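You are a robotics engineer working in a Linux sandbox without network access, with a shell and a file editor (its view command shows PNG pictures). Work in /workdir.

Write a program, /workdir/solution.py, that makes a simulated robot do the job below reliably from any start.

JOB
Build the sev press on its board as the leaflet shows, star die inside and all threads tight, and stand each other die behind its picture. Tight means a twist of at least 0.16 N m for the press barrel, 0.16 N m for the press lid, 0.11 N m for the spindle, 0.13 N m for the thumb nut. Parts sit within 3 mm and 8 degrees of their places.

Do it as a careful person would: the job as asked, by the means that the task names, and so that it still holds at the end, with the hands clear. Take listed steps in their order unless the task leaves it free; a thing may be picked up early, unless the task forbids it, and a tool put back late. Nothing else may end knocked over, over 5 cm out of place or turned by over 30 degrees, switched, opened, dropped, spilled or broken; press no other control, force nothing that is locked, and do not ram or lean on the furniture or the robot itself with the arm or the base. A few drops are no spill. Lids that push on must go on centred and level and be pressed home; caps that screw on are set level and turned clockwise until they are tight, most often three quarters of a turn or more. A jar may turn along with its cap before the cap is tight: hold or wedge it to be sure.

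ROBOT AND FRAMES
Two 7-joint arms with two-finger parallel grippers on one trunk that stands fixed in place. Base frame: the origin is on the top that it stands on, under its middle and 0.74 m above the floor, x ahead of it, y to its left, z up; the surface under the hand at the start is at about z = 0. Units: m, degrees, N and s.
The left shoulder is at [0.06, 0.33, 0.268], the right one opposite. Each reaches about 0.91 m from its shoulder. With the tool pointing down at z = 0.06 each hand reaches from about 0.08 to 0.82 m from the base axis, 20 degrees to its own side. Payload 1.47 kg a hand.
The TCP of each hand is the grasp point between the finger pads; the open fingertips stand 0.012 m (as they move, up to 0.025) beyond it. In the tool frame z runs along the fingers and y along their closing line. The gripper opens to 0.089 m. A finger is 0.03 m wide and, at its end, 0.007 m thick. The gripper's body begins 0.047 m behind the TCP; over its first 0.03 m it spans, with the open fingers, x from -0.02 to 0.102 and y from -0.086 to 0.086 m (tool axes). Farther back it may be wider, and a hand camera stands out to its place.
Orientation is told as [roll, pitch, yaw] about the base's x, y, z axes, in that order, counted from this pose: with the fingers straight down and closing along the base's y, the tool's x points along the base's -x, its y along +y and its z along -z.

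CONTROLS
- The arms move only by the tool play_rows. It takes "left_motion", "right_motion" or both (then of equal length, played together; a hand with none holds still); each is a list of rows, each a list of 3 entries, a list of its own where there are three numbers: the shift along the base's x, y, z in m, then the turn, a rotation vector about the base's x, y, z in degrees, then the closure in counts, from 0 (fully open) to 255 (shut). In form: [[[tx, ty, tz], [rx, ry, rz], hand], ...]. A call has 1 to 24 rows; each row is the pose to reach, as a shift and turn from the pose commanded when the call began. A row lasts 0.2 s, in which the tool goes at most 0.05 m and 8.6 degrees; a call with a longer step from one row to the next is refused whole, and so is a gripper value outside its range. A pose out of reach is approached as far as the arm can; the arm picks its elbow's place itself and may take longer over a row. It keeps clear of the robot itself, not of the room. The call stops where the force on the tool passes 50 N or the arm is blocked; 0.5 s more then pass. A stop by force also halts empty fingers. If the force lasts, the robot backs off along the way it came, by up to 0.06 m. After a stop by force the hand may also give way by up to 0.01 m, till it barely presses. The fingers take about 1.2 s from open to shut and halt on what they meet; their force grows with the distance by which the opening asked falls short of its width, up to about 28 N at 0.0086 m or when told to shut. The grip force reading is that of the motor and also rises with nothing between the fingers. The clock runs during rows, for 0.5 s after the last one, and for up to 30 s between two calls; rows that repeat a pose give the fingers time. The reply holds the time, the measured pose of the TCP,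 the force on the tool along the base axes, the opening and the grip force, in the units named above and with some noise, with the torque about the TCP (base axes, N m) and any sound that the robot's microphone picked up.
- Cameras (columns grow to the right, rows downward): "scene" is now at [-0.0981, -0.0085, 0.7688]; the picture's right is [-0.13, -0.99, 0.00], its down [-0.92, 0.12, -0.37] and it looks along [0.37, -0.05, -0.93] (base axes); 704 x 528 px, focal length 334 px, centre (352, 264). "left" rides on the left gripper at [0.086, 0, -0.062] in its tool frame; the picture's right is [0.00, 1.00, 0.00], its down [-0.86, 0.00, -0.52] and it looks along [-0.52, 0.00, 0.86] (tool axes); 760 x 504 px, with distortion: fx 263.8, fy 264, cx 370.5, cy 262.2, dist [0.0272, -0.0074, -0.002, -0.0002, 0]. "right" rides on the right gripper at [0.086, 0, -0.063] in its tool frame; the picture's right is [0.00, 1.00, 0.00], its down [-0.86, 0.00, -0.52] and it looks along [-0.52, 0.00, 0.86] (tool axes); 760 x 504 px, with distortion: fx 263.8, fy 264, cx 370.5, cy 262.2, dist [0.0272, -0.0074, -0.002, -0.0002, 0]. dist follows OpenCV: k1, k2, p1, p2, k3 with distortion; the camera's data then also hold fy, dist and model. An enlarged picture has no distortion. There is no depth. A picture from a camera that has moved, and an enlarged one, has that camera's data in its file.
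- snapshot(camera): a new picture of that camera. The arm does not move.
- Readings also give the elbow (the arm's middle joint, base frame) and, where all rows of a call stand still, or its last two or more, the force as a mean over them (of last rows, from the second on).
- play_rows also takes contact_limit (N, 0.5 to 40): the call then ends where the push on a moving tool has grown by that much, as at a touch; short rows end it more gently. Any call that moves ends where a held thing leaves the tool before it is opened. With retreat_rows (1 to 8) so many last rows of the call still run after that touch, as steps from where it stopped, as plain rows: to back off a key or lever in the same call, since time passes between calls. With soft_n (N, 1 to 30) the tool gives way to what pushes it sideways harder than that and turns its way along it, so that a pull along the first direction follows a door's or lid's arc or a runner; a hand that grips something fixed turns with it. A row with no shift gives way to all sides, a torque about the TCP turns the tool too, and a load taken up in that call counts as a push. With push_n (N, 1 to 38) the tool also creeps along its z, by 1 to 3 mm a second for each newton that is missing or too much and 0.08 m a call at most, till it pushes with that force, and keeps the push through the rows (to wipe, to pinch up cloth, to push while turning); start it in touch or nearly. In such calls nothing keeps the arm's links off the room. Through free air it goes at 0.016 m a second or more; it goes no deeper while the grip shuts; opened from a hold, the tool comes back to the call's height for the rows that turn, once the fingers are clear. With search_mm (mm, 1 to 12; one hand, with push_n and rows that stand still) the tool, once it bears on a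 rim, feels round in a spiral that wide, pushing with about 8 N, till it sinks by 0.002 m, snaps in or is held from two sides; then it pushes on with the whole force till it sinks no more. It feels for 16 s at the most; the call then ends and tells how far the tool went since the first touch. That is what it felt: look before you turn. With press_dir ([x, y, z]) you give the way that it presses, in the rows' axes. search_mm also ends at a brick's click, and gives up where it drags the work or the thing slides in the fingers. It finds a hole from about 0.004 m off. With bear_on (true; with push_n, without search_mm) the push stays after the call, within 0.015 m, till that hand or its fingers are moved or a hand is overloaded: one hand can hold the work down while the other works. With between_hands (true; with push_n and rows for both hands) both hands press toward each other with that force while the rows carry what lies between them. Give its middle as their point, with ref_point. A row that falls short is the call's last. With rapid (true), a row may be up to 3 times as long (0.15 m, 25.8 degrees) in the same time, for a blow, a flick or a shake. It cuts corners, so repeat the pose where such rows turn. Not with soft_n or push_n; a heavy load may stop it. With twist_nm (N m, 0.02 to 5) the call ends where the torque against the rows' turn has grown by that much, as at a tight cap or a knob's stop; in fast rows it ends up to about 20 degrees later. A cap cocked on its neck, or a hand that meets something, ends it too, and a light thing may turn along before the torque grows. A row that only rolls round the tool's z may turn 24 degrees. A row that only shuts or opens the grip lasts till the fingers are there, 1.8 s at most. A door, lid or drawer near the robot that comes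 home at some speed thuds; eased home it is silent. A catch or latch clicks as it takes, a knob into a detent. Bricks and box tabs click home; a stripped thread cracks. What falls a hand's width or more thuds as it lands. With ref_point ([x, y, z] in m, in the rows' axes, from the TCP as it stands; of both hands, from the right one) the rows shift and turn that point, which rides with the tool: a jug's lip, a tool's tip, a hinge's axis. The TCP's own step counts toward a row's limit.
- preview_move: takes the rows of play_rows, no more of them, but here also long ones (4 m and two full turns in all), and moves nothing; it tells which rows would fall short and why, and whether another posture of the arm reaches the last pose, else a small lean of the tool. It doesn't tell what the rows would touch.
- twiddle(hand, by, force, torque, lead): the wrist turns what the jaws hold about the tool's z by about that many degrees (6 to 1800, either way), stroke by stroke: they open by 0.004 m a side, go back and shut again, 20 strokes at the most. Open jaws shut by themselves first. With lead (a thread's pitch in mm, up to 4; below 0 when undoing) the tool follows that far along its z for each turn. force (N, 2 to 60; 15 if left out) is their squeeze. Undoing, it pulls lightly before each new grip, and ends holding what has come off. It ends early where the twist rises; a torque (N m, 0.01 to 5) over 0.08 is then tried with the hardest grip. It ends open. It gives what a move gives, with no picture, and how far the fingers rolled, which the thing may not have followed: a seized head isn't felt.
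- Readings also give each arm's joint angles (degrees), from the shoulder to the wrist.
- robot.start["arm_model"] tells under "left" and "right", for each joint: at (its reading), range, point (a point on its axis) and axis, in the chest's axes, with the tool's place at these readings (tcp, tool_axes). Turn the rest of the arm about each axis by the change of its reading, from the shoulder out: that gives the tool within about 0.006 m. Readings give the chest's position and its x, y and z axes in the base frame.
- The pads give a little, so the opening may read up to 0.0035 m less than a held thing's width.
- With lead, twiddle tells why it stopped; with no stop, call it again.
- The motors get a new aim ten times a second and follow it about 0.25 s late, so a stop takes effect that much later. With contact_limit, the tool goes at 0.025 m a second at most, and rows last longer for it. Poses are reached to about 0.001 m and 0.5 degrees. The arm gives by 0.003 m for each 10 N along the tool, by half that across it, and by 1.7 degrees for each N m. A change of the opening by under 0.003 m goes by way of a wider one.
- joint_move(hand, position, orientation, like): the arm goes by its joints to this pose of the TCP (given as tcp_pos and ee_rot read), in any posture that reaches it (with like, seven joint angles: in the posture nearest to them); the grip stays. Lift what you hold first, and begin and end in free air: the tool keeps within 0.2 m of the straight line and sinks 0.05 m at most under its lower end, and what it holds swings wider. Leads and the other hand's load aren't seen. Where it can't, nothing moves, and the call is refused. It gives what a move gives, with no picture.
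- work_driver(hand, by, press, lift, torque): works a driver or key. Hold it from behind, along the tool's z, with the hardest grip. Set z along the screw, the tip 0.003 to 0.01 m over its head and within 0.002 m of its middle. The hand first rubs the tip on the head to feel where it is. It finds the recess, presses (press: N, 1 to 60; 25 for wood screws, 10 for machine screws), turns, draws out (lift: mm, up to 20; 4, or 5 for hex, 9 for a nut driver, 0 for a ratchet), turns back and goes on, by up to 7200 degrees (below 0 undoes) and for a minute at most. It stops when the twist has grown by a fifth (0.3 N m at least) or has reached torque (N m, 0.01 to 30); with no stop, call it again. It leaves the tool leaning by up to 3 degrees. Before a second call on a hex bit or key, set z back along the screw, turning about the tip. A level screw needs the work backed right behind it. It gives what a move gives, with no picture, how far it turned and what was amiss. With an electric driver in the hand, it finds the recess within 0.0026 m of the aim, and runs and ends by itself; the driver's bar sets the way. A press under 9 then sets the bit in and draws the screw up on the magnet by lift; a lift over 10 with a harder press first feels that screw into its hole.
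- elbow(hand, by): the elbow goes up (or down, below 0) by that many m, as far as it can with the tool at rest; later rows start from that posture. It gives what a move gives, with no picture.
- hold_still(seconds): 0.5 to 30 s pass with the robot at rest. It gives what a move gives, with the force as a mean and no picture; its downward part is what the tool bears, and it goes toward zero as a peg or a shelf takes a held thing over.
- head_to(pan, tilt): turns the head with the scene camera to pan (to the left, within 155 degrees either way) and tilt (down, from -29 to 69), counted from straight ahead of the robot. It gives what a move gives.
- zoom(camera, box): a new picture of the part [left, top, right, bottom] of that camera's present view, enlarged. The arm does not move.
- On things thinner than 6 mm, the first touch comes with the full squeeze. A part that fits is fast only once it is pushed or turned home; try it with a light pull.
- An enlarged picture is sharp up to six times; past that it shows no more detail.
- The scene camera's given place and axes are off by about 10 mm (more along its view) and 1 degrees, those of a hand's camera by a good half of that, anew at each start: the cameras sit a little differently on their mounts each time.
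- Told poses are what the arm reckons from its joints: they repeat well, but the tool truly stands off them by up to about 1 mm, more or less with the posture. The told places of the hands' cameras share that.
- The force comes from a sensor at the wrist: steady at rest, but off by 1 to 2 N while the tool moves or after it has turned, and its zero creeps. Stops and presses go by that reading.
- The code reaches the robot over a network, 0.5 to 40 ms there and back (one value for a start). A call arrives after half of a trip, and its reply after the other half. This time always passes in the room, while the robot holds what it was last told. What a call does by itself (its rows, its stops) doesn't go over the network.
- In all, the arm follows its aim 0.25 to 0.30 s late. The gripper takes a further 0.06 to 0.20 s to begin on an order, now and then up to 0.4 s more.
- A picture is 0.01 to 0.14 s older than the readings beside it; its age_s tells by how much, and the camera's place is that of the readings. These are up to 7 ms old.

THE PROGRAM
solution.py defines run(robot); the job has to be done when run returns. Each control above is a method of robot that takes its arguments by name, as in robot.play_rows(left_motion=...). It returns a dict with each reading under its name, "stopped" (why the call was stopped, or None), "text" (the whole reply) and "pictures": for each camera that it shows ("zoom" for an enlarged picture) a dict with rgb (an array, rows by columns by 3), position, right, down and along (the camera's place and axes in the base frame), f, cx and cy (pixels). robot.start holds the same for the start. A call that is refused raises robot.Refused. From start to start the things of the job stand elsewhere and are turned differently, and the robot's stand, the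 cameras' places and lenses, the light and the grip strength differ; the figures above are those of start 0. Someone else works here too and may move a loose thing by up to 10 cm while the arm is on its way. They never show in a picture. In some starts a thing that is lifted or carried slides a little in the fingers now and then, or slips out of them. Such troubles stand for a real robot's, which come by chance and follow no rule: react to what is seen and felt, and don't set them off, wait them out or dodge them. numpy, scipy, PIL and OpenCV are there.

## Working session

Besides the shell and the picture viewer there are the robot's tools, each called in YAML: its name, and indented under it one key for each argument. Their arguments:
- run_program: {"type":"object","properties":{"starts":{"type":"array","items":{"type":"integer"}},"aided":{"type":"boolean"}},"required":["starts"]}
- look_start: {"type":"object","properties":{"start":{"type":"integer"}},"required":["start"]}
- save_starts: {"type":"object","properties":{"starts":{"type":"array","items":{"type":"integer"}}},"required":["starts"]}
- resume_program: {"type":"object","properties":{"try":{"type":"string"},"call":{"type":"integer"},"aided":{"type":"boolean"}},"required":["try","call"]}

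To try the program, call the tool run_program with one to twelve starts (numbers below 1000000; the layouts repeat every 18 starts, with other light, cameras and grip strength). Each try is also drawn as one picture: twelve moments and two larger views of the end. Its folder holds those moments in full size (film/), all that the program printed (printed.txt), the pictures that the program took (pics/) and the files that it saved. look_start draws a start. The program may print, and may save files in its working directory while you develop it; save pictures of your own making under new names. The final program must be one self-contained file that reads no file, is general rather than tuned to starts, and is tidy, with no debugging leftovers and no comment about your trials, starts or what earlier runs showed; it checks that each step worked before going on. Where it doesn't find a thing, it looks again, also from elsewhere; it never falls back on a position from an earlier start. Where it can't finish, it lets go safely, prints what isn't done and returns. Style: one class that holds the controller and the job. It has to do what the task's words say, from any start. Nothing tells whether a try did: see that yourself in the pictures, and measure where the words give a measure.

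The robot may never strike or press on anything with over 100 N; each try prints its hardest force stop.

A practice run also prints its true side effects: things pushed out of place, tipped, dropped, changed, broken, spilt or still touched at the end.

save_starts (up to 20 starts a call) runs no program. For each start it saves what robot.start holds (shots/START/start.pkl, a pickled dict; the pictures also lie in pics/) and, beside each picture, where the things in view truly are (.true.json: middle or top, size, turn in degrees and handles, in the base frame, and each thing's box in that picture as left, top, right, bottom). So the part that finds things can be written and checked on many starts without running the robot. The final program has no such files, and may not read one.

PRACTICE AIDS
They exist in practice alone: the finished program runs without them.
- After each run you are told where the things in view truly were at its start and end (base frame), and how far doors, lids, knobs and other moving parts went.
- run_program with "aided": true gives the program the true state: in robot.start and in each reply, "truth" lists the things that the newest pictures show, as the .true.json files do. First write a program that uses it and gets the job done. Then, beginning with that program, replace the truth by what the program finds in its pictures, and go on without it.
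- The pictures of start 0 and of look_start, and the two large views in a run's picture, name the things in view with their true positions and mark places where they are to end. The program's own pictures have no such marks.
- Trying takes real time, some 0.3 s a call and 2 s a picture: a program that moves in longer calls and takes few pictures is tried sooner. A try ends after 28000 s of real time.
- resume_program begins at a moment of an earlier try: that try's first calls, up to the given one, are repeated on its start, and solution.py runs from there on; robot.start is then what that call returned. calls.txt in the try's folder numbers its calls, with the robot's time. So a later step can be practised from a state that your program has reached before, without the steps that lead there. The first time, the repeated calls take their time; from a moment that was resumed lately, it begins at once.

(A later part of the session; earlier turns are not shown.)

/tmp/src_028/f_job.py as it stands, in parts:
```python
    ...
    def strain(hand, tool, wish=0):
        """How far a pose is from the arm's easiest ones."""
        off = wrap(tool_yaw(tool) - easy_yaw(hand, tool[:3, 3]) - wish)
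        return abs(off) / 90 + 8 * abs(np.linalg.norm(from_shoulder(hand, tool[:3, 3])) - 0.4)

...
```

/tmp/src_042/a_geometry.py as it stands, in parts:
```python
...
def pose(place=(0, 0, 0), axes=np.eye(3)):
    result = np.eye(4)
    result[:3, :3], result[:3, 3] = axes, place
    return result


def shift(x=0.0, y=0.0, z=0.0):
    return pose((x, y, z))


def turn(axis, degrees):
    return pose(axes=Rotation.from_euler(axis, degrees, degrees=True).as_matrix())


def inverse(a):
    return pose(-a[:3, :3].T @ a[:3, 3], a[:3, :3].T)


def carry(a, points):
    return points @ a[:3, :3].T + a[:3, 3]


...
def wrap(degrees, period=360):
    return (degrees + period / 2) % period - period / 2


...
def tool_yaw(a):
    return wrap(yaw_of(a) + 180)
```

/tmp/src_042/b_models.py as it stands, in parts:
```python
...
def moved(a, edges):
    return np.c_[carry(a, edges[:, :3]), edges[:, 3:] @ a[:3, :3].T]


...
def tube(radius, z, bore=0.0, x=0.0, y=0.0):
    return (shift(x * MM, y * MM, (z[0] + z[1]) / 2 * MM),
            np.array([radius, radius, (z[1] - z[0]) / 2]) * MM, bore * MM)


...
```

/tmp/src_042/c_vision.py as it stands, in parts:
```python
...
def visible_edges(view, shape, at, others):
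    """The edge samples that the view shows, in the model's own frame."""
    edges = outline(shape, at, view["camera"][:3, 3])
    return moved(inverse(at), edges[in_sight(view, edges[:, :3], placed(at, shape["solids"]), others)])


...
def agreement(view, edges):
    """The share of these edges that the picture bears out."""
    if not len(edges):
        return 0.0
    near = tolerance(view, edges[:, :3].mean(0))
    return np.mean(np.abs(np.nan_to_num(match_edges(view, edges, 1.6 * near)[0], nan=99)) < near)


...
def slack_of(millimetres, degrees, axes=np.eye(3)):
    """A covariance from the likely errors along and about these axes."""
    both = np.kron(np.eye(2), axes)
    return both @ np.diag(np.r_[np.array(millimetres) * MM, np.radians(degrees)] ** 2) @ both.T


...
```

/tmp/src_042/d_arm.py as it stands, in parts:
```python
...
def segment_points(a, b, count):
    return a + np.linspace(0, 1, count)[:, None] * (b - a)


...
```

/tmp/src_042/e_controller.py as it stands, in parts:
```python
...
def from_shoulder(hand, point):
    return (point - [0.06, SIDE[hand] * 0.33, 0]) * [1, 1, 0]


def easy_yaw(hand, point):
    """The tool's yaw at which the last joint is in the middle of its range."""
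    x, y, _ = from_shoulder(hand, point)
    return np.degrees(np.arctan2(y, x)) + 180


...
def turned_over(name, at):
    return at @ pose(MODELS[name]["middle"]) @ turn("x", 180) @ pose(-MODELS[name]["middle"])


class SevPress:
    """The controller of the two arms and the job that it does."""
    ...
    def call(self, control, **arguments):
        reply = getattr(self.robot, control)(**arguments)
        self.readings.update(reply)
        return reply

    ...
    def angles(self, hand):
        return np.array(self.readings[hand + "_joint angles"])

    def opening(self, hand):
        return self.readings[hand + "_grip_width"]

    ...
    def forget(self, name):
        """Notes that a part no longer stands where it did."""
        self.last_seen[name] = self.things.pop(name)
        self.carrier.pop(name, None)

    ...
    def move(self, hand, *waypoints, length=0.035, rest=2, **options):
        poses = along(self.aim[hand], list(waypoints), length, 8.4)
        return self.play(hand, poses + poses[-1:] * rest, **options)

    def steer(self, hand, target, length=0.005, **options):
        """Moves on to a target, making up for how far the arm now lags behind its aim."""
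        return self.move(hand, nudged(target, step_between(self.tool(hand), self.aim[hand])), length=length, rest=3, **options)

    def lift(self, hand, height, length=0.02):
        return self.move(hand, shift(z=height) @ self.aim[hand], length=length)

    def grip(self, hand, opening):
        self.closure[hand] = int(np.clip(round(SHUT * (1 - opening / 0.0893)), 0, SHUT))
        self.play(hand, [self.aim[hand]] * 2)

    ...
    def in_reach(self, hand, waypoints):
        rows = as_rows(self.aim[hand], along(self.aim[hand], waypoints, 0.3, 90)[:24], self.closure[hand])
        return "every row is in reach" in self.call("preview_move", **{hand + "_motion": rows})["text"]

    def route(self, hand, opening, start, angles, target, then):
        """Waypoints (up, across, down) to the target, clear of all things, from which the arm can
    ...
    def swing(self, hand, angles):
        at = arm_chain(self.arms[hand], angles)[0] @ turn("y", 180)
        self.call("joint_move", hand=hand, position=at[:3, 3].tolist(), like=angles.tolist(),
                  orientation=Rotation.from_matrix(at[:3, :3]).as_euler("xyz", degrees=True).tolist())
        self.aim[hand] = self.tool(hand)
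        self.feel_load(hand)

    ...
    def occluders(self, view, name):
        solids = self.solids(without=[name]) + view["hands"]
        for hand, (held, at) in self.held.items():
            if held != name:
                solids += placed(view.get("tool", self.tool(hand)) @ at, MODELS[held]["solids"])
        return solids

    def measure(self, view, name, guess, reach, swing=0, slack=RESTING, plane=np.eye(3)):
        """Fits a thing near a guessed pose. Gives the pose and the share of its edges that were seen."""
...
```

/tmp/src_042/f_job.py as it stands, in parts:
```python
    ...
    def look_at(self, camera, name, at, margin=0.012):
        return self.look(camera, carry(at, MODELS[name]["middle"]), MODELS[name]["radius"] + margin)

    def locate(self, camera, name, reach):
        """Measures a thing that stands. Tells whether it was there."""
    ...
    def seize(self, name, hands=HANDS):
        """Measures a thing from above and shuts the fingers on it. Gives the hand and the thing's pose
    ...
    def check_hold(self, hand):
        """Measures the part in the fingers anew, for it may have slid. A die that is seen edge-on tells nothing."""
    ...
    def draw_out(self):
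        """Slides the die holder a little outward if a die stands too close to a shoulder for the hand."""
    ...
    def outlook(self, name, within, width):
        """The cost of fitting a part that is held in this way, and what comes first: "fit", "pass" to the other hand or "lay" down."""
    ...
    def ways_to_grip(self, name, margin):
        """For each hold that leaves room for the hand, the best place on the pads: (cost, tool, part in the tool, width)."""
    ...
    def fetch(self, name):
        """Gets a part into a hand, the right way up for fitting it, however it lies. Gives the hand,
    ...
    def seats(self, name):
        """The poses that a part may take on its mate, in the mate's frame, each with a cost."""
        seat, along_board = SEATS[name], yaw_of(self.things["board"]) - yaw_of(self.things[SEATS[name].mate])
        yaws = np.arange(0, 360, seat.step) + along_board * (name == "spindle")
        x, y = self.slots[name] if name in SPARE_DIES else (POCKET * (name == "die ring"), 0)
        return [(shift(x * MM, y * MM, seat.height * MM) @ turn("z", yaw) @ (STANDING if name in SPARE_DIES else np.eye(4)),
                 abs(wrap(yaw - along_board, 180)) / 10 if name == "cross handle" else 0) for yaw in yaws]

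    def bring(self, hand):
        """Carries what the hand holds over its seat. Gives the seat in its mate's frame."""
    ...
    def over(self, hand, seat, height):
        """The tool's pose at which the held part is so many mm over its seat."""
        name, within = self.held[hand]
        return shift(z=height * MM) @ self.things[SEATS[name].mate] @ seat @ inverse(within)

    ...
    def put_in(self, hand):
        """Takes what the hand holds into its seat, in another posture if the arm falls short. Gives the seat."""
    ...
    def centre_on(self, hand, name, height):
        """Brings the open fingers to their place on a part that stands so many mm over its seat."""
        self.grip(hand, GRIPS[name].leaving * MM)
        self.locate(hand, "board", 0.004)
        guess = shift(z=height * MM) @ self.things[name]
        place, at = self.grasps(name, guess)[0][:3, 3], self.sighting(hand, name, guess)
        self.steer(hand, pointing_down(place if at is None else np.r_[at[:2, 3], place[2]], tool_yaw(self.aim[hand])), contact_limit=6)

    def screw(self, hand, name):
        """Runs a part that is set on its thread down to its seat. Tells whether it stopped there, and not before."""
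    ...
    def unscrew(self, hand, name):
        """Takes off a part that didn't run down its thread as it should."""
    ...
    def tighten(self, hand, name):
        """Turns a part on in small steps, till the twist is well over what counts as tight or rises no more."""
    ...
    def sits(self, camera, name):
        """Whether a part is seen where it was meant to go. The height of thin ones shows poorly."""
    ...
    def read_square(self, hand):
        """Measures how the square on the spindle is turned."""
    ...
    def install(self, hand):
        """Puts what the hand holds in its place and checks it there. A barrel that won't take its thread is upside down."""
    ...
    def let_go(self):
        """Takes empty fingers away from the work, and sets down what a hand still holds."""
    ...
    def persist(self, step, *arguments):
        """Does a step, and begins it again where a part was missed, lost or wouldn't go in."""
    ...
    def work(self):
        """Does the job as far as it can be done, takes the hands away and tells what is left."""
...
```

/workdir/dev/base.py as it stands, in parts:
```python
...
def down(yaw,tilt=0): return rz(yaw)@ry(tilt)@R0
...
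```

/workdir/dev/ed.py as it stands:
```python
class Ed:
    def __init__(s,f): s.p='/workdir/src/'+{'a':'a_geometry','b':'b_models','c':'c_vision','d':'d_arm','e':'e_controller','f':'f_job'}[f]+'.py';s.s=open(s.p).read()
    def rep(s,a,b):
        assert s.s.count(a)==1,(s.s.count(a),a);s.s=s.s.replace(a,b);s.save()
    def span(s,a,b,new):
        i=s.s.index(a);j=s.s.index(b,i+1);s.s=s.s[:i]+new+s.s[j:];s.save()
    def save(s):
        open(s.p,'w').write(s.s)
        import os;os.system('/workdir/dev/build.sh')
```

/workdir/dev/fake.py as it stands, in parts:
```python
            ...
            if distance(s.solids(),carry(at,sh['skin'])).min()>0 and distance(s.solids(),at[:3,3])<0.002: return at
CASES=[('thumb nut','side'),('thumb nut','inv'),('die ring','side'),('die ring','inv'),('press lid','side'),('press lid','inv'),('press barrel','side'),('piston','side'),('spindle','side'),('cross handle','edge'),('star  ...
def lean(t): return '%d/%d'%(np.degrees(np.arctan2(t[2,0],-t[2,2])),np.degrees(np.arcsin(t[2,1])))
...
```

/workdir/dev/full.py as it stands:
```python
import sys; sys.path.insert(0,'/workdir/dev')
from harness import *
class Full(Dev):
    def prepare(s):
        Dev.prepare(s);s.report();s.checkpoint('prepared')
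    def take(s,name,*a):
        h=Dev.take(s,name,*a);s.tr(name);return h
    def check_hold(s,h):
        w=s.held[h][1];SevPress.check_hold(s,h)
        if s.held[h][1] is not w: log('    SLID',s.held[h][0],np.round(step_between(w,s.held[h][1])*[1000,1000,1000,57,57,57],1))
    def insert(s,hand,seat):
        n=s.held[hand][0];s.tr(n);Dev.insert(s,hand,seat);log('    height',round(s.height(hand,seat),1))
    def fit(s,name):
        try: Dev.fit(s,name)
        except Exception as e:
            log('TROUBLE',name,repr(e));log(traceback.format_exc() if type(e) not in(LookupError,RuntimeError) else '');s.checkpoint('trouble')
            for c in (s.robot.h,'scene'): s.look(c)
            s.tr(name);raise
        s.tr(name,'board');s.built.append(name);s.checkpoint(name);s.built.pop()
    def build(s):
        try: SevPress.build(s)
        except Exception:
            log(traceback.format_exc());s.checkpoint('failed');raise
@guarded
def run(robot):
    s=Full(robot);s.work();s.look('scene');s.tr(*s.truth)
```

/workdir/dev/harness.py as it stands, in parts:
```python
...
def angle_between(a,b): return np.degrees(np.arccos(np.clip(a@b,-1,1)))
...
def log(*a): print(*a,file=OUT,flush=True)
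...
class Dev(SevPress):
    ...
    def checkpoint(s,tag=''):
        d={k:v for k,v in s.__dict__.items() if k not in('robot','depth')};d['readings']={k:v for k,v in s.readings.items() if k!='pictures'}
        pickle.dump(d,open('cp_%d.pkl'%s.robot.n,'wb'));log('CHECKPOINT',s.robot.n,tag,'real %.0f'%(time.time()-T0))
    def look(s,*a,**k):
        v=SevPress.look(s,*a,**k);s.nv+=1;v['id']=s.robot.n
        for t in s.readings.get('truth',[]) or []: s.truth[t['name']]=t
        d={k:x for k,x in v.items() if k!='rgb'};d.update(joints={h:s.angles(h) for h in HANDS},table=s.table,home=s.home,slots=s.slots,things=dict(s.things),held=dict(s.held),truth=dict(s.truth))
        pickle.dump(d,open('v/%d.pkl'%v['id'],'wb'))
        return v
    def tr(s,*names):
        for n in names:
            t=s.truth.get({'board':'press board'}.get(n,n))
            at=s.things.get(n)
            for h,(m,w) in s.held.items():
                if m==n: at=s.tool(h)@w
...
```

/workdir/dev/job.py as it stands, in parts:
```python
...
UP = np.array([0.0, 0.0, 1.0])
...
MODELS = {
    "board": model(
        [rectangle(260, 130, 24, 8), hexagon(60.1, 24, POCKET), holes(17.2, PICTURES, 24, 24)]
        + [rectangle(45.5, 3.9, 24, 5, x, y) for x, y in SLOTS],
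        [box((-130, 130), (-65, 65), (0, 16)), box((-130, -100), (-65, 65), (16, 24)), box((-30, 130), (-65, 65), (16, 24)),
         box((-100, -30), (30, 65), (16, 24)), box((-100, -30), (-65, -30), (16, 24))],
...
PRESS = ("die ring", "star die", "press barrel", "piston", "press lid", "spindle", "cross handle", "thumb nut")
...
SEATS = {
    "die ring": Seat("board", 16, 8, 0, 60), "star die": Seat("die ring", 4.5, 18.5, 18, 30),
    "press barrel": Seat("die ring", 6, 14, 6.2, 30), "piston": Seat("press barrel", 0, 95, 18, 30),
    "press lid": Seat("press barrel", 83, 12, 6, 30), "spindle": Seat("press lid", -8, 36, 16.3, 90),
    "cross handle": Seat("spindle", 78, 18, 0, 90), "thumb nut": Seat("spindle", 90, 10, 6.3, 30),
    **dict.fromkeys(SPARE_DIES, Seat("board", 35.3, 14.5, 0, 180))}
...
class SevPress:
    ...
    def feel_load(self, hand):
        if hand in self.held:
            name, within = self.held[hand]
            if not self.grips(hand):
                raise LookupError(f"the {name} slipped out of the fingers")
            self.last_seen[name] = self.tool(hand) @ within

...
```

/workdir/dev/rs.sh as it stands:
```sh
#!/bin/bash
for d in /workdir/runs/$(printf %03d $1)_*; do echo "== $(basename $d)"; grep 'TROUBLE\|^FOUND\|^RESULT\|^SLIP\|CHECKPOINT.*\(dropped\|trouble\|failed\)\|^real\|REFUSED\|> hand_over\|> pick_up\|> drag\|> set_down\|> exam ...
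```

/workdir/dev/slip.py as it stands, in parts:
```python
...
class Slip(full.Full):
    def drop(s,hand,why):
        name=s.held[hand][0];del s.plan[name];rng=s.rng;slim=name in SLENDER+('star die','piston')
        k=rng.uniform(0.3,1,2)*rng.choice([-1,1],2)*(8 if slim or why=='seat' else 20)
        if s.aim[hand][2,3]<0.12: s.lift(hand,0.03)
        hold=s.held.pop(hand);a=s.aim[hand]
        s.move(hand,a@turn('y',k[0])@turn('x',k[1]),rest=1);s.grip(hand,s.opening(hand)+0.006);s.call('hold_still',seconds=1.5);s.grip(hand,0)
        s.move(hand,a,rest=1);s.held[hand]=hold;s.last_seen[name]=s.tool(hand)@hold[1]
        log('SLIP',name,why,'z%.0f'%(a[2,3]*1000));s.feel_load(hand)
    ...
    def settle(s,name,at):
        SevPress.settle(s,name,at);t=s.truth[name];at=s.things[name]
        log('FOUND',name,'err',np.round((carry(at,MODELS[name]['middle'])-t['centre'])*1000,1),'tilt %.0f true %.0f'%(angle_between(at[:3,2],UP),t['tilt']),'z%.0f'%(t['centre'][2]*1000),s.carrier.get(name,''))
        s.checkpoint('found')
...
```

```bash
cd /workdir/dev; python3 - <<'E'
from ed import Ed
e=Ed('b')
e.rep('tube(15, (12, 24), y=-40)','tube(16.5, (12, 24), y=-40)')
e=Ed('e')
e.rep('"piston": Grip(62, 14, 40, 17.5, 30)','"piston": Grip(62, 14, 40, 24, 30)')
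e.rep('Seat("press barrel", 0, 95, 18, 30)','Seat("press barrel", 0, 95, 34.5, 30)')
e.rep('''        for detour, spin_step in itertools.product((0, 0.12), spins):
            for extra in (0, 0.025, 0.05, 0.08, 0.12, 0.17, 0.23, 0.3):
                height = max(start[2, 3], target[2, 3]) + extra
                a, b = (np.r_[p[:2, 3], height] for p in (start, target))
''','''        far, fall = np.linalg.norm(from_shoulder(hand, target[:3, 3])) > 0.5, start[2, 3] - target[2, 3]
        for detour, slope, spin_step in itertools.product((0, 0.12), (0, fall) if far and fall > 0.03 else (0,), spins):
            for extra in (0, 0.025, 0.05, 0.08, 0.12, 0.17, 0.23, 0.3):
                height = max(start[2, 3], target[2, 3]) + extra
                a, b = np.r_[start[:2, 3], height], np.r_[target[:2, 3], height - slope]
''')
e.rep('''after = [pose(np.r_[p[:2], max(0.2, target[2, 3])], target[:3, :3]) for p in (b, target[:, 3])] + after''',
      '''after = [pose(np.r_[p[:2], np.clip(0.2, target[2, 3], b[2])], target[:3, :3]) for p in (b, target[:, 3])] + after''')
e.span('    def rise(self, hand):','    def swing(self, hand, angles):','''    def ways_up(self, hand):
        """Lots of waypoints that take the hand up over everything, clear of its shoulder and not too far from it:
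        as it is turned, else with its fingers down, else by way of the table's middle, else not quite so high."""
        start = self.aim[hand]
        out = from_shoulder(hand, start[:3, 3])
        reach = np.linalg.norm(out)
        upright = Rotation.align_vectors([-UP], [start[:3, 2]])[0].as_matrix() @ start[:3, :3]
        for top in (max(HIGH, start[2, 3]), max(0.28, start[2, 3])):
            for axes, height, farthest in itertools.product((start[:3, :3], upright), (0.2, 0.13), (0.9, 0.6, 0.45)):
                low = shift(z=max(0, height - start[2, 3])) @ start
                across = pose(out * (np.clip(reach, 0.25, farthest) / reach - 1))
                yield [low, across @ low if reach < 0.25 else low, across @ pose(np.r_[start[:2, 3], top], axes)]
            for x, y in itertools.product((0.3, 0.42), (-0.1, 0.1, 0.3)):
                middle = pose((x, SIDE[hand] * y, max(start[2, 3], 0.14)), start[:3, :3])
                way = self.route(hand, self.opening(hand), start, self.angles(hand), middle, [])
                if way:
                    yield way + [pose(np.r_[middle[:2, 3], top], upright)]

    def rise(self, hand):
        for waypoints in self.ways_up(hand):
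            if np.allclose(self.aim[hand], waypoints[-1], atol=0.01):
                return
            if self.in_reach(hand, waypoints):
                self.move(hand, *waypoints, length=0.045, rest=0)
                return
        raise RuntimeError(f"can't raise the {hand} arm")

''')
e.rep('''        """How far a pose is from the arm's easiest ones."""
        off = wrap(tool_yaw(tool) - easy_yaw(hand, tool[:3, 3]) - wish)
        return abs(off) / 90 + 8 * abs(np.linalg.norm(from_shoulder(hand, carry(tool, WRIST * UP))) - 0.4)
''','''        """How far a pose is from the arm's easiest ones, and how closely the arm has to pass the mast."""
        place = tool[:3, 3] * [1, 1, 0]
        off = wrap(tool_yaw(tool) - easy_yaw(hand, place) - wish)
        passing = np.linalg.norm(segment_points(place, place - from_shoulder(hand, place), 20), axis=1).min()
        return abs(off) / 90 + 8 * abs(np.linalg.norm(from_shoulder(hand, carry(tool, WRIST * UP))) - 0.4) + 80 * max(0, 0.07 - passing)
''')
e.rep('''        haunts = [] if name in THREADS else [(SEATS[name].mate, seat) for seat, _ in self.seats(name)[:2]]
''','''        raised = shift(z=SEATS[name].rest * MM * (name in THREADS))
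        haunts = [(SEATS[name].mate, raised @ seat) for seat, _ in self.seats(name)[:2]]
''')
e=Ed('f')
e.span('    def check_hold(self, hand):','    def draw_out(self):','''    def check_hold(self, hand):
        """Measures the part in the fingers anew, for it may have slid, the barrel by a long way.
        A die that is seen edge-on tells nothing."""
        name, within = self.held[hand]
        if name in DIES and abs(within[1, 2]) > 0.9:
            return
        view = self.look_at(hand, name, self.tool(hand) @ within)
        axes, guess = view["tool"][:3, :3], view["tool"] @ within
        enough = max(FOUND, 0.1 + agreement(view, moved(guess, visible_edges(view, MODELS[name], guess, self.occluders(view, name)))))
        for sag in (0, 0.012, 0.024) if name == "press barrel" else (0,):
            at, share = self.measure(view, name, shift(z=-sag) @ guess, 0.008, 3, slack_of((2, 0.5, 2), (0.4, 2, 0.5), axes), axes[:, [2, 0, 1]])
            if share > enough:
                enough, self.held[hand] = share, (name, inverse(view["tool"]) @ at)
            if enough > 0.75:
                break

''')
e.rep('''        options = [(cost + self.strain(hand, tool) / 2 + 16 / margin, hand, tool @ shift(z=-0.08), [tool], within, width, margin)
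                   for margin in (18, 8) for cost, tool, within, width in self.ways_to_grip(name, margin) for hand in HANDS]
''','''        place = (self.things[SEATS[name].mate] @ self.seats(name)[0][0])[:3, 3]
        stretch = {hand: 60 * max(0, np.linalg.norm(from_shoulder(hand, place)) - 0.62) for hand in HANDS}
        options = [(cost + self.strain(hand, tool) / 2 + 16 / margin + {"fit": stretch[hand], "pass": stretch[OTHER[hand]], "lay": 0}[way],
                    hand, tool @ shift(z=-0.08), [tool], within, width, margin)
                   for margin in (18, 8) for cost, tool, within, width in self.ways_to_grip(name, margin)
                   for _, way in [self.outlook(name, within, width)] for hand in HANDS]
''')
e.rep('''raise RuntimeError(f"can't reach the place of the {name}")''','''raise LookupError(f"the {hand} hand can't reach the place of the {name}")''')
e.rep('''        for _ in range(3):
            for height in (12, 3):
                self.check_hold(hand)
                if mate != "board" or height < 12:
                    self.locate(hand, "board" if name == "cross handle" else mate, 0.002)
''','''        marker = "board" if name == "cross handle" else mate
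        for attempt in range(3):
            if attempt:
                self.locate(hand, "board", 0.008)
            for height in (12, 3):
                self.check_hold(hand)
                if (mate != "board" or height < 12) and not self.locate(hand, marker, 0.002):
                    self.locate(hand, "board", 0.008)
''')
e.rep('''        whole = SEATS[name].rest / pitch * 360
''','''        whole = SEATS[name].rest / pitch * 360
        if self.aim[hand][2, 2] > -0.998:
            self.centre_on(hand, name, SEATS[name].rest)
''')
e.span('    def install(self, hand):','    def let_go(self):','''    def install(self, hand):
        """Puts what the hand holds in its place and fastens it there."""
        seat = self.put_in(hand)
        self.fasten(hand, *self.held.pop(hand), seat)

    def fasten(self, hand, name, within, seat):
        """Screws down a part that is set on its thread, lets go of it and checks it in its place.
        A barrel that won't take its thread is upside down."""
        mate = SEATS[name].mate
        self.things[name], self.carrier[name] = self.things[mate] @ seat, mate
        if name in THREADS:
            if not self.screw(hand, name):
                self.unscrew(hand, name)
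                self.held[hand] = name, turned_over(name, within) if name == "press barrel" else within
                self.forget(name)
                raise LookupError(f"the {name} didn't take its thread")
            self.tighten(hand, name)
        self.grip(hand, GRIPS[name].leaving * MM)
        for height in (0.045, 0.03):
            self.lift(hand, height, length=0.01)
            self.locate(hand, "board", 0.008)
            if self.sits(hand, name):
                break
            if mate != "board":
                self.locate(hand, mate, 0.004)
        else:
            self.forget(name)
            raise (RuntimeError if name in THREADS else LookupError)(f"the {name} doesn't sit in its place")
        if name == "spindle":
            self.locate(hand, name, 0.002)
            self.read_square(hand)

    def fit(self, name):
        """Fits a part, and before it its mate if that has been taken out again. One that has fallen
        onto its thread is screwed down from there."""
        mate = SEATS[name].mate
        if mate in SEATS and mate not in self.carrier:
            self.fit(mate)
        hand = self.fetch(name)
        if hand:
            self.install(hand)
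        elif name in THREADS:
            hand, within = self.seize(name) or (None, None)
            if hand is None:
                raise RuntimeError(f"can't get at the {name}")
            self.fasten(hand, name, within, self.seats(name)[0][0])

''')
e.rep('troubles = RuntimeError, LookupError, self.robot.Refused','troubles = RuntimeError, LookupError, ValueError, cv2.error, self.robot.Refused')
E
sed -n '/def level_star/,/def set_down/p' ../src/f_job.py
```

```text
    def level_star(self):
        """Frees the star die where it is wedged in its ring: takes the ring over the die's post, which lifts
        the die from beneath, moves the ring's wall away from the die's high edge and puts the ring back."""
        lean = self.things["star die"][:3, 2] * [1, 1, 0]
        hand = self.take("die ring", ["left" if self.things["parts holder"][1, 3] + self.things["die ring"][1, 3] > 0 else "right"])
        if hand is None:
            raise RuntimeError("can't get at the die ring")
        low_side = 0.004 * self.aim[hand][:3, :3].T @ lean / max(np.linalg.norm(lean), 1e-6)
        on_post = [shift(y=-0.04, z=0.0135) @ turn("z", yaw) @ inverse(self.held[hand][1]) for yaw in range(0, 360, 30)]
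        choices = self.ranked([(hand, self.things["parts holder"] @ tool, 0) for tool in on_post], GRIPS["die ring"].width, ["parts holder"])
        number = self.travel([(hand, shift(z=0.06) @ tool, [tool]) for _, tool in choices])
        before = self.things["parts holder"]
        if number is not None and self.locate(hand, "parts holder", 0.008):
            tool = self.things["parts holder"] @ inverse(before) @ choices[number][1]
            self.move(hand, shift(z=0.02) @ tool @ pose(low_side), tool @ pose(low_side), tool @ pose(-low_side), length=0.003, contact_limit=4)
            self.lift(hand, 0.04, length=0.003)
        self.install(hand)
        self.forget("star die")

    def set_down(self, hand):
```

```bash
cd /workdir/dev; python3 - <<'E'
from ed import Ed
e=Ed('f')
e.rep('low_side = 0.004 * self.aim','low_side = 0.0025 * self.aim')
e.rep('''            self.move(hand, shift(z=0.02) @ tool @ pose(low_side), tool @ pose(low_side), tool @ pose(-low_side), length=0.003, contact_limit=4)
            self.lift(hand, 0.04, length=0.003)
''','''            for aside in (low_side, 0 * low_side):
                self.steer(hand, shift(z=0.016) @ tool @ pose(aside), contact_limit=7)
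                self.steer(hand, tool @ pose(aside), length=0.002, contact_limit=7)
                if (self.tool(hand) - tool)[2, 3] < 0.007:
                    self.steer(hand, shift(z=(self.tool(hand) - tool)[2, 3]) @ tool @ pose(-1.5 * low_side), length=0.002, contact_limit=3)
                    break
            self.lift(hand, 0.04, length=0.003)
''')
E
cat > star.py <<'E'
"""wedges the star in its ring, then goes on; drops threaded parts on their threads"""
import sys; sys.path.insert(0,'/workdir/dev')
from harness import *
import full
class Star(full.Full):
    tracing=False
    def play(s,*a,**k):
        r=SevPress.play(s,*a,**k)
        if s.tracing:
            T={t['name']:t for t in s.readings.get('truth',[])}
            if 'star die' in T and 'die ring' in T: log('      STAR',np.round((np.array(T['star die']['centre'])-T['die ring']['centre'])*1000),T['star die']['tilt'])
        return r
    def level_star(s):
        s.tracing=True;Dev.level_star(s);s.tracing=False
    def settle(s,name,at):
        SevPress.settle(s,name,at);t=s.truth[name];at=s.things[name]
        log('FOUND',name,'err',np.round((carry(at,MODELS[name]['middle'])-t['centre'])*1000,1),'tilt %.0f true %.0f'%(angle_between(at[:3,2],UP),t['tilt']),'z%.0f'%(t['centre'][2]*1000),s.carrier.get(name,''))
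        s.checkpoint('found')
    def put_in(s,hand):
        name=s.held[hand][0];how=s.plan.pop(name,None)
        if how is None: return SevPress.put_in(s,hand)
        seat=s.bring(hand);s.check_hold(hand);s.locate(hand,SEATS[name].mate,0.002)
        if how=='wedge':
            tilt=s.rng.uniform(22,36)*s.rng.choice([-1,1]);w=s.held[hand][1]
            t=s.over(hand,seat,22);c=(t@w)[:3,3]
            t=pose(c+t[:3,0]*np.sign(tilt)*s.rng.uniform(-.003,0.001),t[:3,:3])@turn('y',tilt)@pose(-w[:3,3])
            s.move(hand,shift(z=.015)@t,length=.01);s.move(hand,t,length=.003,contact_limit=4);hold=s.held.pop(hand)
            s.grip(hand,0.058);s.move(hand,shift(z=.02)@s.aim[hand]);s.grip(hand,0)
        else:
            s.steer(hand,s.over(hand,seat,SEATS[name].entry+how),contact_limit=4);hold=s.held.pop(hand)
            s.grip(hand,s.opening(hand)+0.008);s.call('hold_still',seconds=1);s.lift(hand,0.05);s.grip(hand,0)
        s.held[hand]=hold;s.last_seen[name]=s.things[SEATS[name].mate]@shift(z=.02)@seat;log('SLIP',name,how)
        raise LookupError('slipped out')
    def build(s):
        s.prepare()
        for name in PRESS:
            s.persist(s.fit,name);s.built.append(name)
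@guarded
def run(robot):
    me=int(os.getcwd().split('start')[-1]);s=Star(robot);s.rng=np.random.default_rng(me)
    s.plan={'star die':'wedge',('press barrel','press lid','spindle','thumb nut')[me%4]:2}
    s.work();s.look('scene');s.tr(*s.truth)
E
cd ..; export OMP_NUM_THREADS=1 OPENBLAS_NUM_THREADS=1; python3 dev/fake.py "[0,5]" bad; cat > solution.py <<'E'
import sys; sys.path.insert(0,'/workdir/dev')
from star import run
E
```

```text
 0 thumb nut    side r316 gap  5 DRAG [35. 35.  0.] 5s
 5 piston       side r322 gap  3 DRAG [-50.   0.   0.] 6s
26 cases; longest 15
```

run_program:
  starts: [78,79,80,81,83,84,86,89]
  aided: true

```text
start 78: the program ran to its end; ended at 998 s after 475 calls; force stops 0; side effects: none; picture: runs/043_start78/film.png
truly, at the start (base frame, m): press board middle [0.218, -0.03, 0.012], turned -93.0 degrees; die ring middle [0.378, 0.315, 0.01], turned 5.0 degrees; fine die middle [0.318, -0.218, 0.029], turned -88.0 degrees; coarse die middle [0.198, -0.222, 0.029], turned -88.0 degrees; ribbon die middle [0.378, -0.216, 0.029], turned -88.0 degrees; three hole die middle [0.258, -0.22, 0.029], turned -88.0 degrees; star die middle [0.199, -0.329, 0.026], turned -97.0 degrees; piston middle [0.354, -0.042, 0.037], turned 77.0 degrees; cross handle middle [0.366, 0.192, 0.008], turned -134.0 degrees; press barrel middle [0.167, 0.222, 0.048], turned 13.0 degrees; press lid middle [0.189, 0.448, 0.014], turned -103.0 degrees; spindle middle [0.278, -0.338, 0.062], turned -97.0 degrees; thumb nut middle [0.189, 0.289, 0.01], turned -9.0 degrees; sev press leaflet middle [0.541, -0.137, 0.133], turned -97.0 degrees; die holder middle [0.288, -0.219, 0.009], turned -88.0 degrees; parts holder middle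 [0.238, -0.333, 0.02], turned -97.0 degrees
truly, at the end (base frame, m): press board middle [0.218, -0.03, 0.012], turned -93.0 degrees; die ring middle [0.222, 0.035, 0.026], turned -36.0 degrees; fine die middle [0.318, -0.218, 0.029], turned -88.0 degrees; coarse die middle [0.198, -0.222, 0.029], turned -88.0 degrees; ribbon die middle [0.378, -0.216, 0.029], turned -88.0 degrees; three hole die middle [0.258, -0.22, 0.029], turned -88.0 degrees; piston middle [0.222, 0.035, 0.059], turned 102.0 degrees; cross handle middle [0.221, 0.034, 0.182], turned 88.0 degrees; press barrel middle [0.222, 0.035, 0.07], turned 54.0 degrees; press lid middle [0.222, 0.035, 0.12], turned -128.0 degrees; spindle middle [0.222, 0.035, 0.147], turned -4.0 degrees; thumb nut middle [0.222, 0.035, 0.196], turned 8.0 degrees; parts holder middle [0.238, -0.333, 0.02], turned -97.0 degrees; die holder middle [0.288, -0.219, 0.009], turned -88.0 degrees

start 79: the program ran to its end; ended at 1081 s after 510 calls; force stops 0; side effects: none; picture: runs/043_start79/film.png
truly, at the start (base frame, m): press board middle [0.311, -0.025, 0.012], turned -107.0 degrees; die ring middle [0.37, 0.386, 0.01], turned 0.0 degrees; fine die middle [0.335, -0.253, 0.029], turned -89.0 degrees; coarse die middle [0.216, -0.255, 0.029], turned -89.0 degrees; ribbon die middle [0.395, -0.252, 0.029], turned -89.0 degrees; three hole die middle [0.276, -0.254, 0.029], turned -89.0 degrees; star die middle [0.238, -0.38, 0.026], turned -117.0 degrees; piston middle [0.582, 0.169, 0.037], turned 140.0 degrees; cross handle middle [0.459, -0.029, 0.008], turned 96.0 degrees; press barrel middle [0.563, 0.314, 0.048], turned -84.0 degrees; press lid middle [0.325, 0.199, 0.014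], turned 113.0 degrees; spindle middle [0.309, -0.417, 0.062], turned -117.0 degrees; thumb nut middle [0.276, 0.269, 0.01], turned 169.0 degrees; die holder middle [0.306, -0.253, 0.009], turned -89.0 degrees; sev press leaflet middle [0.618, -0.095, 0.133], turned -86.0 degrees; parts holder middle [0.273, -0.399, 0.02], turned -117.0 degrees
truly, at the end (base frame, m): press board middle [0.311, -0.025, 0.012], turned -107.0 degrees; die ring middle [0.331, 0.037, 0.026], turned -50.0 degrees; fine die middle [0.335, -0.253, 0.029], turned -89.0 degrees; coarse die middle [0.216, -0.255, 0.029], turned -89.0 degrees; ribbon die middle [0.395, -0.252, 0.029], turned -89.0 degrees; three hole die middle [0.276, -0.254, 0.029], turned -89.0 degrees; piston middle [0.331, 0.037, 0.059], turned 1.0 degrees; cross handle middle [0.33, 0.037, 0.182], turned 71.0 degrees; press barrel middle [0.331, 0.037, 0.07], turned -61.0 degrees; press lid middle [0.331, 0.037, 0.12], turned 174.0 degrees; spindle middle [0.331, 0.037, 0.147], turned -18.0 degrees; thumb nut middle [0.331, 0.037, 0.196], turned -176.0 degrees; parts holder middle [0.273, -0.399, 0.02], turned -117.0 degrees; die holder middle [0.306, -0.253, 0.009], turned -89.0 degrees

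start 80: the program ran to its end; ended at 985 s after 465 calls; force stops 0; side effects: none; picture: runs/043_start80/film.png
truly, at the start (base frame, m): press board middle [0.344, -0.026, 0.012], turned 98.0 degrees; die ring middle [0.12, 0.198, 0.01], turned 42.0 degrees; fine die middle [0.395, -0.236, 0.029], turned -76.0 degrees; coarse die middle [0.279, -0.265, 0.029], turned -76.0 degrees; ribbon die middle [0.453, -0.222, 0.029], turned -76.0 degrees; three hole die middle [0.337, -0.25, 0.029], turned -76.0 degrees; star die middle [0.294, -0.379, 0.026], turned -104.0 degrees; piston middle [0.191, -0.111, 0.037], turned 64.0 degrees; cross handle middle [0.205, 0.117, 0.008], turned 95.0 degrees; press barrel middle [0.481, -0.052, 0.048], turned -67.0 degrees; press lid middle [0.361, 0.187, 0.014], turned -92.0 degrees; spindle middle [0.372, -0.399, 0.062], turned -104.0 degrees; thumb nut middle [0.479, 0.34, 0.01], turned -167.0 degrees; sev press leaflet middle [0.648, 0.042, 0.133], turned -96.0 degrees; die holder middle [0.366, -0.243, 0.009], turned -76.0 degrees; parts holder middle [0.333, -0.389, 0.02], turned -104.0 degrees
truly, at the end (base frame, m): press board middle [0.344, -0.026, 0.012], turned 98.0 degrees; die ring middle [0.353, -0.091, 0.026], turned 35.0 degrees; fine die middle [0.395, -0.236, 0.029], turned -76.0 degrees; coarse die middle [0.279, -0.265, 0.029], turned -76.0 degrees; ribbon die middle [0.453, -0.222, 0.029], turned -76.0 degrees; three hole die middle [0.337, -0.25, 0.029], turned -76.0 degrees; cross handle middle [0.353, -0.091, 0.182], turned 97.0 degrees; press barrel middle [0.353, -0.091, 0.07], turned -4.0 degrees; press lid middle [0.353, -0.091, 0.12], turned -54.0 degrees; spindle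 middle [0.353, -0.091, 0.147], turned 9.0 degrees; thumb nut middle [0.353, -0.091, 0.196], turned -175.0 degrees; parts holder middle [0.333, -0.389, 0.02], turned -104.0 degrees; die holder middle [0.366, -0.243, 0.009], turned -76.0 degrees

start 81: the program ran to its end; ended at 921 s after 396 calls; force stops 0; side effects: none; picture: runs/043_start81/film.png
truly, at the start (base frame, m): press board middle [0.338, 0.07, 0.012], turned -90.0 degrees; die ring middle [0.4, 0.498, 0.01], turned -136.0 degrees; fine die middle [0.324, -0.154, 0.029], turned -101.0 degrees; coarse die middle [0.207, -0.131, 0.029], turned -101.0 degrees; ribbon die middle [0.383, -0.166, 0.029], turned -101.0 degrees; three hole die middle [0.265, -0.142, 0.029], turned -101.0 degrees; star die middle [0.238, -0.319, 0.026], turned -63.0 degrees; piston middle [0.206, 0.202, 0.037], turned 172.0 degrees; cross handle middle [0.27, 0.328, 0.008], turned -45.0 degrees; press barrel middle [0.469, 0.11, 0.048], turned -22.0 degrees; press lid middle [0.375, 0.298, 0.014], turned 171.0 degrees; spindle middle [0.309, -0.283, 0.062], turned -63.0 degrees; thumb nut middle [0.395, 0.396, 0.01], turned -170.0 degrees; sev press leaflet middle [0.628, 0.157, 0.133], turned -87.0 degrees; die holder middle [0.295, -0.148, 0.009], turned -101.0 degrees; parts holder middle [0.273, -0.301, 0.02], turned -63.0 degrees
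truly, at the end (base frame, m): press board middle [0.338, 0.07, 0.012], turned -90.0 degrees; die ring middle [0.338, 0.135, 0.026], turned 88.0 degrees; fine die middle [0.324, -0.154, 0.029], turned -101.0 degrees; coarse die middle [0.207, -0.131, 0.029], turned -101.0 degrees; ribbon die middle [0.383, -0.166, 0.029], turned -101.0 degrees; three hole die middle [0.265, -0.142, 0.029], turned -101.0 degrees; cross handle middle [0.338, 0.135, 0.182], turned -88.0 degrees; press barrel middle [0.338, 0.135, 0.07], turned 23.0 degrees; press lid middle [0.338, 0.135, 0.12], turned -151.0 degrees; spindle middle [0.338, 0.135, 0.146], turned 91.0 degrees; thumb nut middle [0.338, 0.135, 0.196], turned -19.0 degrees; parts holder middle [0.274, -0.301, 0.02], turned -63.0 degrees

start 83: the program ran to its end; ended at 903 s after 391 calls; force stops 0; side effects: none; picture: runs/043_start83/film.png
truly, at the start (base frame, m): press board middle [0.309, 0.077, 0.012], turned -94.0 degrees; die ring middle [0.279, 0.511, 0.01], turned 166.0 degrees; fine die middle [0.333, -0.156, 0.029], turned -87.0 degrees; coarse die middle [0.213, -0.162, 0.029], turned -87.0 degrees; ribbon die middle [0.393, -0.153, 0.029], turned -87.0 degrees; three hole die middle [0.273, -0.159, 0.029], turned -87.0 degrees; star die middle [0.227, -0.274, 0.026], turned -116.0 degrees; piston middle [0.365, 0.413, 0.037], turned 32.0 degrees; cross handle middle [0.493, -0.02, 0.008], turned 82.0 degrees; press barrel middle [0.367, 0.282, 0.048], turned 160.0 degrees; press lid middle [0.498, 0.377, 0.014], turned 92.0 degrees; spindle middle [0.298, -0.31, 0.062], turned -116.0 degrees; thumb nut middle [0.268, 0.256, 0.01], turned 127.0 degrees; sev press leaflet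 middle [0.66, 0.106, 0.133], turned -88.0 degrees; die holder middle [0.303, -0.157, 0.009], turned -87.0 degrees; parts holder middle [0.263, -0.292, 0.02], turned -116.0 degrees
truly, at the end (base frame, m): press board middle [0.31, 0.077, 0.012], turned -94.0 degrees; die ring middle [0.314, 0.142, 0.026], turned 84.0 degrees; fine die middle [0.333, -0.156, 0.029], turned -87.0 degrees; coarse die middle [0.213, -0.162, 0.029], turned -87.0 degrees; ribbon die middle [0.393, -0.153, 0.029], turned -87.0 degrees; three hole die middle [0.273, -0.159, 0.029], turned -87.0 degrees; piston middle [0.313, 0.142, 0.059], turned -23.0 degrees; cross handle middle [0.314, 0.141, 0.182], turned 88.0 degrees; press barrel middle [0.314, 0.142, 0.07], turned -160.0 degrees; press lid middle [0.314, 0.142, 0.12], turned 131.0 degrees; spindle middle [0.314, 0.142, 0.147], turned -2.0 degrees; thumb nut middle [0.314, 0.142, 0.196], turned 113.0 degrees; parts holder middle [0.263, -0.292, 0.02], turned -116.0 degrees

start 84: the program ran to its end; ended at 1053 s after 474 calls; force stops 0; side effects: none; picture: runs/043_start84/film.png
truly, at the start (base frame, m): press board middle [0.339, -0.027, 0.012], turned -89.0 degrees; die ring middle [0.188, -0.083, 0.01], turned -88.0 degrees; fine die middle [0.432, -0.258, 0.029], turned -89.0 degrees; coarse die middle [0.312, -0.259, 0.029], turned -89.0 degrees; ribbon die middle [0.492, -0.258, 0.029], turned -89.0 degrees; three hole die middle [0.372, -0.259, 0.029], turned -89.0 degrees; star die middle [0.328, -0.359, 0.026], turned -105.0 degrees; piston middle [0.485, -0.097, 0.037], turned -37.0 degrees; cross handle middle [0.391, 0.195, 0.008], turned -112.0 degrees; press barrel middle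 [0.483, 0.143, 0.048], turned -7.0 degrees; press lid middle [0.159, 0.197, 0.014], turned 123.0 degrees; spindle middle [0.406, -0.38, 0.062], turned -105.0 degrees; thumb nut middle [0.273, 0.392, 0.01], turned -100.0 degrees; die holder middle [0.402, -0.259, 0.009], turned -89.0 degrees; parts holder middle [0.367, -0.37, 0.02], turned -105.0 degrees; sev press leaflet middle [0.658, -0.026, 0.133], turned -93.0 degrees
truly, at the end (base frame, m): press board middle [0.339, -0.027, 0.012], turned -89.0 degrees; die ring middle [0.337, 0.038, 0.026], turned -31.0 degrees; fine die middle [0.432, -0.258, 0.029], turned -89.0 degrees; coarse die middle [0.312, -0.259, 0.029], turned -89.0 degrees; ribbon die middle [0.492, -0.258, 0.029], turned -89.0 degrees; three hole die middle [0.372, -0.259, 0.029], turned -89.0 degrees; star die middle [0.336, 0.038, 0.021], turned 178.0 degrees; piston middle [0.338, 0.038, 0.059], turned 1.0 degrees; cross handle middle [0.337, 0.038, 0.183], turned -84.0 degrees; press barrel middle [0.337, 0.038, 0.07], turned 19.0 degrees; press lid middle [0.337, 0.038, 0.12], turned 2.0 degrees; spindle middle [0.337, 0.038, 0.147], turned 7.0 degrees; thumb nut middle [0.337, 0.038, 0.197], turned 127.0 degrees; parts holder middle [0.367, -0.37, 0.02], turned -105.0 degrees; die holder middle [0.402, -0.259, 0.009], turned -89.0 degrees

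start 86: the program ran to its end; ended at 908 s after 400 calls; force stops 0; side effects: none; picture: runs/043_start86/film.png
truly, at the start (base frame, m): press board middle [0.323, -0.063, 0.012], turned 8.0 degrees; die ring middle [0.406, 0.126, 0.01], turned -8.0 degrees; fine die middle [0.277, -0.206, 0.029], turned -93.0 degrees; coarse die middle [0.157, -0.199, 0.029], turned -93.0 degrees; ribbon die middle [0.337, -0.21, 0.029], turned -93.0 degrees; three hole die middle [0.217, -0.203, 0.029], turned -93.0 degrees; star die middle [0.366, -0.371, 0.026], turned -79.0 degrees; piston middle [0.176, 0.165, 0.037], turned -43.0 degrees; cross handle middle [0.28, 0.109, 0.008], turned 89.0 degrees; press barrel middle [0.281, 0.386, 0.048], turned -96.0 degrees; press lid middle [0.396, 0.247, 0.014], turned -158.0 degrees; spindle middle [0.444, -0.355, 0.062], turned -79.0 degrees; thumb nut middle [0.485, 0.11, 0.01], turned 135.0 degrees; parts holder middle [0.405, -0.363, 0.02], turned -79.0 degrees; die holder middle [0.247, -0.205, 0.009], turned -93.0 degrees; sev press leaflet middle [0.652, -0.098, 0.133], turned -91.0 degrees
truly, at the end (base frame, m): press board middle [0.323, -0.063, 0.012], turned 8.0 degrees; die ring middle [0.259, -0.072, 0.026], turned -54.0 degrees; fine die middle [0.277, -0.206, 0.029], turned -93.0 degrees; coarse die middle [0.157, -0.199, 0.029], turned -93.0 degrees; ribbon die middle [0.337, -0.21, 0.029], turned -93.0 degrees; three hole die middle [0.217, -0.203, 0.029], turned -93.0 degrees; cross handle middle [0.259, -0.072, 0.183], turned 8.0 degrees; press barrel middle [0.259, -0.072, 0.07], turned -101.0 degrees; press lid middle [0.259, -0.072, 0.12], turned -111.0 degrees; spindle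 middle [0.259, -0.072, 0.147], turned 11.0 degrees; thumb nut middle [0.259, -0.072, 0.196], turned 131.0 degrees; parts holder middle [0.405, -0.363, 0.02], turned -79.0 degrees; die holder middle [0.247, -0.205, 0.009], turned -93.0 degrees

start 89: the program ran to its end; ended at 961 s after 428 calls; force stops 0; side effects: none; picture: runs/043_start89/film.png
truly, at the start (base frame, m): press board middle [0.236, 0.018, 0.012], turned -92.0 degrees; die ring middle [0.002, 0.126, 0.01], turned -170.0 degrees; fine die middle [0.306, -0.185, 0.029], turned -84.0 degrees; coarse die middle [0.186, -0.197, 0.029], turned -84.0 degrees; ribbon die middle [0.366, -0.18, 0.029], turned -84.0 degrees; three hole die middle [0.246, -0.191, 0.029], turned -84.0 degrees; star die middle [0.322, -0.34, 0.026], turned -77.0 degrees; piston middle [0.354, -0.019, 0.037], turned -68.0 degrees; cross handle middle [0.376, 0.156, 0.008], turned -45.0 degrees; press barrel middle [0.365, 0.361, 0.048], turned 110.0 degrees; press lid middle [0.174, 0.251, 0.014], turned 12.0 degrees; spindle middle [0.4, -0.322, 0.062], turned -77.0 degrees; thumb nut middle [0.234, 0.347, 0.01], turned 113.0 degrees; sev press leaflet middle [0.571, -0.01, 0.133], turned -90.0 degrees; die holder middle [0.276, -0.188, 0.009], turned -84.0 degrees; parts holder middle [0.361, -0.331, 0.02], turned -77.0 degrees
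truly, at the end (base frame, m): press board middle [0.236, 0.018, 0.012], turned -93.0 degrees; die ring middle [0.239, 0.083, 0.026], turned -155.0 degrees; fine die middle [0.306, -0.185, 0.029], turned -84.0 degrees; coarse die middle [0.186, -0.197, 0.029], turned -84.0 degrees; ribbon die middle [0.366, -0.18, 0.029], turned -84.0 degrees; three hole die middle [0.246, -0.191, 0.029], turned -84.0 degrees; piston middle [0.24, 0.083, 0.059], turned -74.0 degrees; cross handle middle [0.239, 0.083, 0.182], turned -94.0 degrees; press barrel middle [0.239, 0.083, 0.07], turned 96.0 degrees; press lid middle [0.239, 0.083, 0.12], turned 20.0 degrees; spindle middle [0.239, 0.083, 0.147], turned -2.0 degrees; thumb nut middle [0.239, 0.083, 0.196], turned -61.0 degrees; parts holder middle [0.361, -0.331, 0.02], turned -77.0 degrees; die holder middle [0.276, -0.188, 0.009], turned -84.0 degrees
```

```bash
cd /workdir; dev/rs.sh 43 | cut -c1-400; for s in 78 79 80 84; do echo == $s; awk '/> level_star/{p=1} /> install/{if(p==2)p=0} p==1&&/= measure.*parts holder/{p=2} p==2' runs/043_start$s/out.txt | sed 's/ r\[[^]]*\]//; s/ Tz.*stopped/ stopped/; s/ Tz.*//; s/the force on.*//' | cut -c1-130 | head -24; done;  grep -A8 'hover die ring' runs/043_start89/out.txt | head -24 | cut -c1-200
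```

```text
== 043_start78
SLIP star die wedge;slipped;119;ex;FOUND [ 1. -2.2 -1. ] tilt 0 true 0 z21 die ring
 SLIP spindle 2;slipped;313;ex;FOUND [-0.9 -2.6 -0.7] tilt 0 true 0 z163 lid;PRINT Not fitted: fine die, coarse die, ribbon die, three hole die.;real 1119;
== 043_start79
#101 joint_move REFUSED it found no way there; nothing moved;#102 joint_move REFUSED it found no way there; nothing moved;#103 joint_move REFUSED it found no way there; nothing moved;#104 joint_move REFUSED it found no way there; nothing moved;TROUBLE star die ("the right hand can't reach the place of the star die");104;set_down right;ex;FOUND [ 0.6 -0.8 -0.5] tilt 0 true 0 z2 ;pick;slipped;212;ex
 SLIP thumb nut 2;slipped;452;ex;FOUND [-0.2 -0.8 -0. ] tilt 0 true 0 z203 spindle;PRINT Not fitted: fine die, coarse die, ribbon die, three hole die.;real 1233;
== 043_start80
slipped;123;ex;FOUND [ 1.3 -0.1 -0.8] tilt 20 true 23 z29 ;ex;FOUND [ 0.6 -0.8 -0.6] tilt 0 true 0 z21 die ring
 SLIP barrel 2;slipped;205;ex;FOUND [ 0.6 -0.5 -0.3] tilt 0 true 0 z76 die ring;PRINT Not fitted: fine die, coarse die, ribbon die, three hole die.;real 1139;
== 043_start81
SLIP star die wedge;slipped;106;ex;FOUND [ 0. -0.5 -0.4] tilt 0 true 0 z21 die ring
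 SLIP lid 2;slipped;215;ex;FOUND [-0.1 0. 0.5] tilt 0 true 0 z125 press barrel;PRINT Not fitted: fine die, coarse die, ribbon die, three hole die.;real 1026;
== 043_start83
SLIP star die wedge;slipped;114;ex;FOUND [-1.4 1.4 -0.5] tilt 0 true 0 z21 die ring
 SLIP thumb nut 2;slipped;330;ex;FOUND [-0.9 1.8 1.4] tilt 0 true 0 z203 spindle;PRINT Not fitted: fine die, coarse die, ribbon die, three hole die.;real 1049;
== 043_start84
SLIP star die wedge;slipped;105;ex;FOUND [ 0.9 -0.9 -0.9] tilt 0 true 0 z21 die ring
 SLIP barrel 2;slipped;148;ex;FOUND [ 0.6 -0.4 -0.2] tilt 0 true 0 z76 die ring;slipped;206;ex;FOUND [-0.1 -2. -1. ] tilt 0 true 0 z37 ;PRINT Not fitted: fine die, coarse die, ribbon die, three hole die.;real 1201;
== 043_start86
SLIP star die wedge;slipped;105;ex;FOUND [-1.7 -0.4 -0.6] tilt 0 true 0 z21 die ring
 SLIP spindle 2;slipped;258;ex;FOUND [-1.5 -0.5 -0.6] tilt 0 true 0 z163 lid;PRINT Not fitted: fine die, coarse die, ribbon die, three hole die.;real 991;
== 043_start89
SLIP star die wedge;slipped;110;ex;FOUND [ 1.3 0.4 -0.7] tilt 0 true 0 z21 die ring
 SLIP lid 2;slipped;240;ex;FOUND [0.9 0.9 1. ] tilt 0 true 0 z125 press barrel;PRINT Not fitted: fine die, coarse die, ribbon die, three hole die.;real 1062;
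== 78
== 79
== 80
   = measure v155 parts holder (333.6 -389.5 0.0 y-104.2 t0.0,-0.1) -> [(333.8 -389.2 0.5 y-104.2 t0.0,-0.1) 0.8906]
  #156 t213.6 play_ r12 {'contact_limit': 7} p[292.1, -378.8, 59.8] F[0.4, 0.03, -1.5]
      STAR [2. 0. 3.] 24
  #157 t216.5 play_ r12 {'contact_limit': 7} p[291.4, -378.7, 43.7] F[-0.2, 0.0, -0.68]
      STAR [1. 0. 2.] 0
  #158 t218.4 play_ r7 {'contact_limit': 3} p[297.7, -379.0, 44.2] F[-0.16, -0.19, -1.08]
      STAR [-1.  0.  1.] 0
  #159 t222.2 play_ r16  p[297.8, -378.6, 83.6] F[-0.13, -0.17, -1.64]
      STAR [-1.  0. -6.] 0
== 84
    > hover die ring [left right]
     > ways_up right
     < ways_up <generator object SevPress.ways_up at 0x7fd6733bcf40>
  #54 t82.5 play_ r5  p[362.6, -138.3, 350.3] r[0.1, 0.0, -149.4] F[-2.4, -2.0, -1.7] Tz0.02 w88.8/0.1 q[-2, -27, 26, 119, 11, 85, -10]
  #55 t83.8 joint r  p[339.8, -461.3, 349.5] r[-0.4, 0.0, 154.8] F[-2.5, -2.1, -1.5] Tz0.02 w88.8/0.2 q[-25, -33, 0, 127, 0, 86, 0]
  #56 t85.1 play_ l2  p[340.4, 459.4, 350.0] r[0.1, 0.2, -154.9] F[-0.04, 0.63, -0.15] Tz-0.01 w74.0/0.1 q[-24, -33, 0, 127, 0, 86, 0]
  #57 preview left hand would fall short: row 4, 5, 6, 7 (row 4: the arm would meet the robot's body; short by 0.002 m and 5.0 degrees; another 
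  #59 t91.5 play_ l24  p[3.1, 126.2, 140.1] r[-0.1, -0.2, 129.5] F[0.17, 0.32, -0.39] Tz-0.01 w74.0/0.1 q[36, -98, 57, 165, 60, 106, -1]
    < hover [left (0.0 0.0 29.8 y-60.0 t0.1,0.1)]
```

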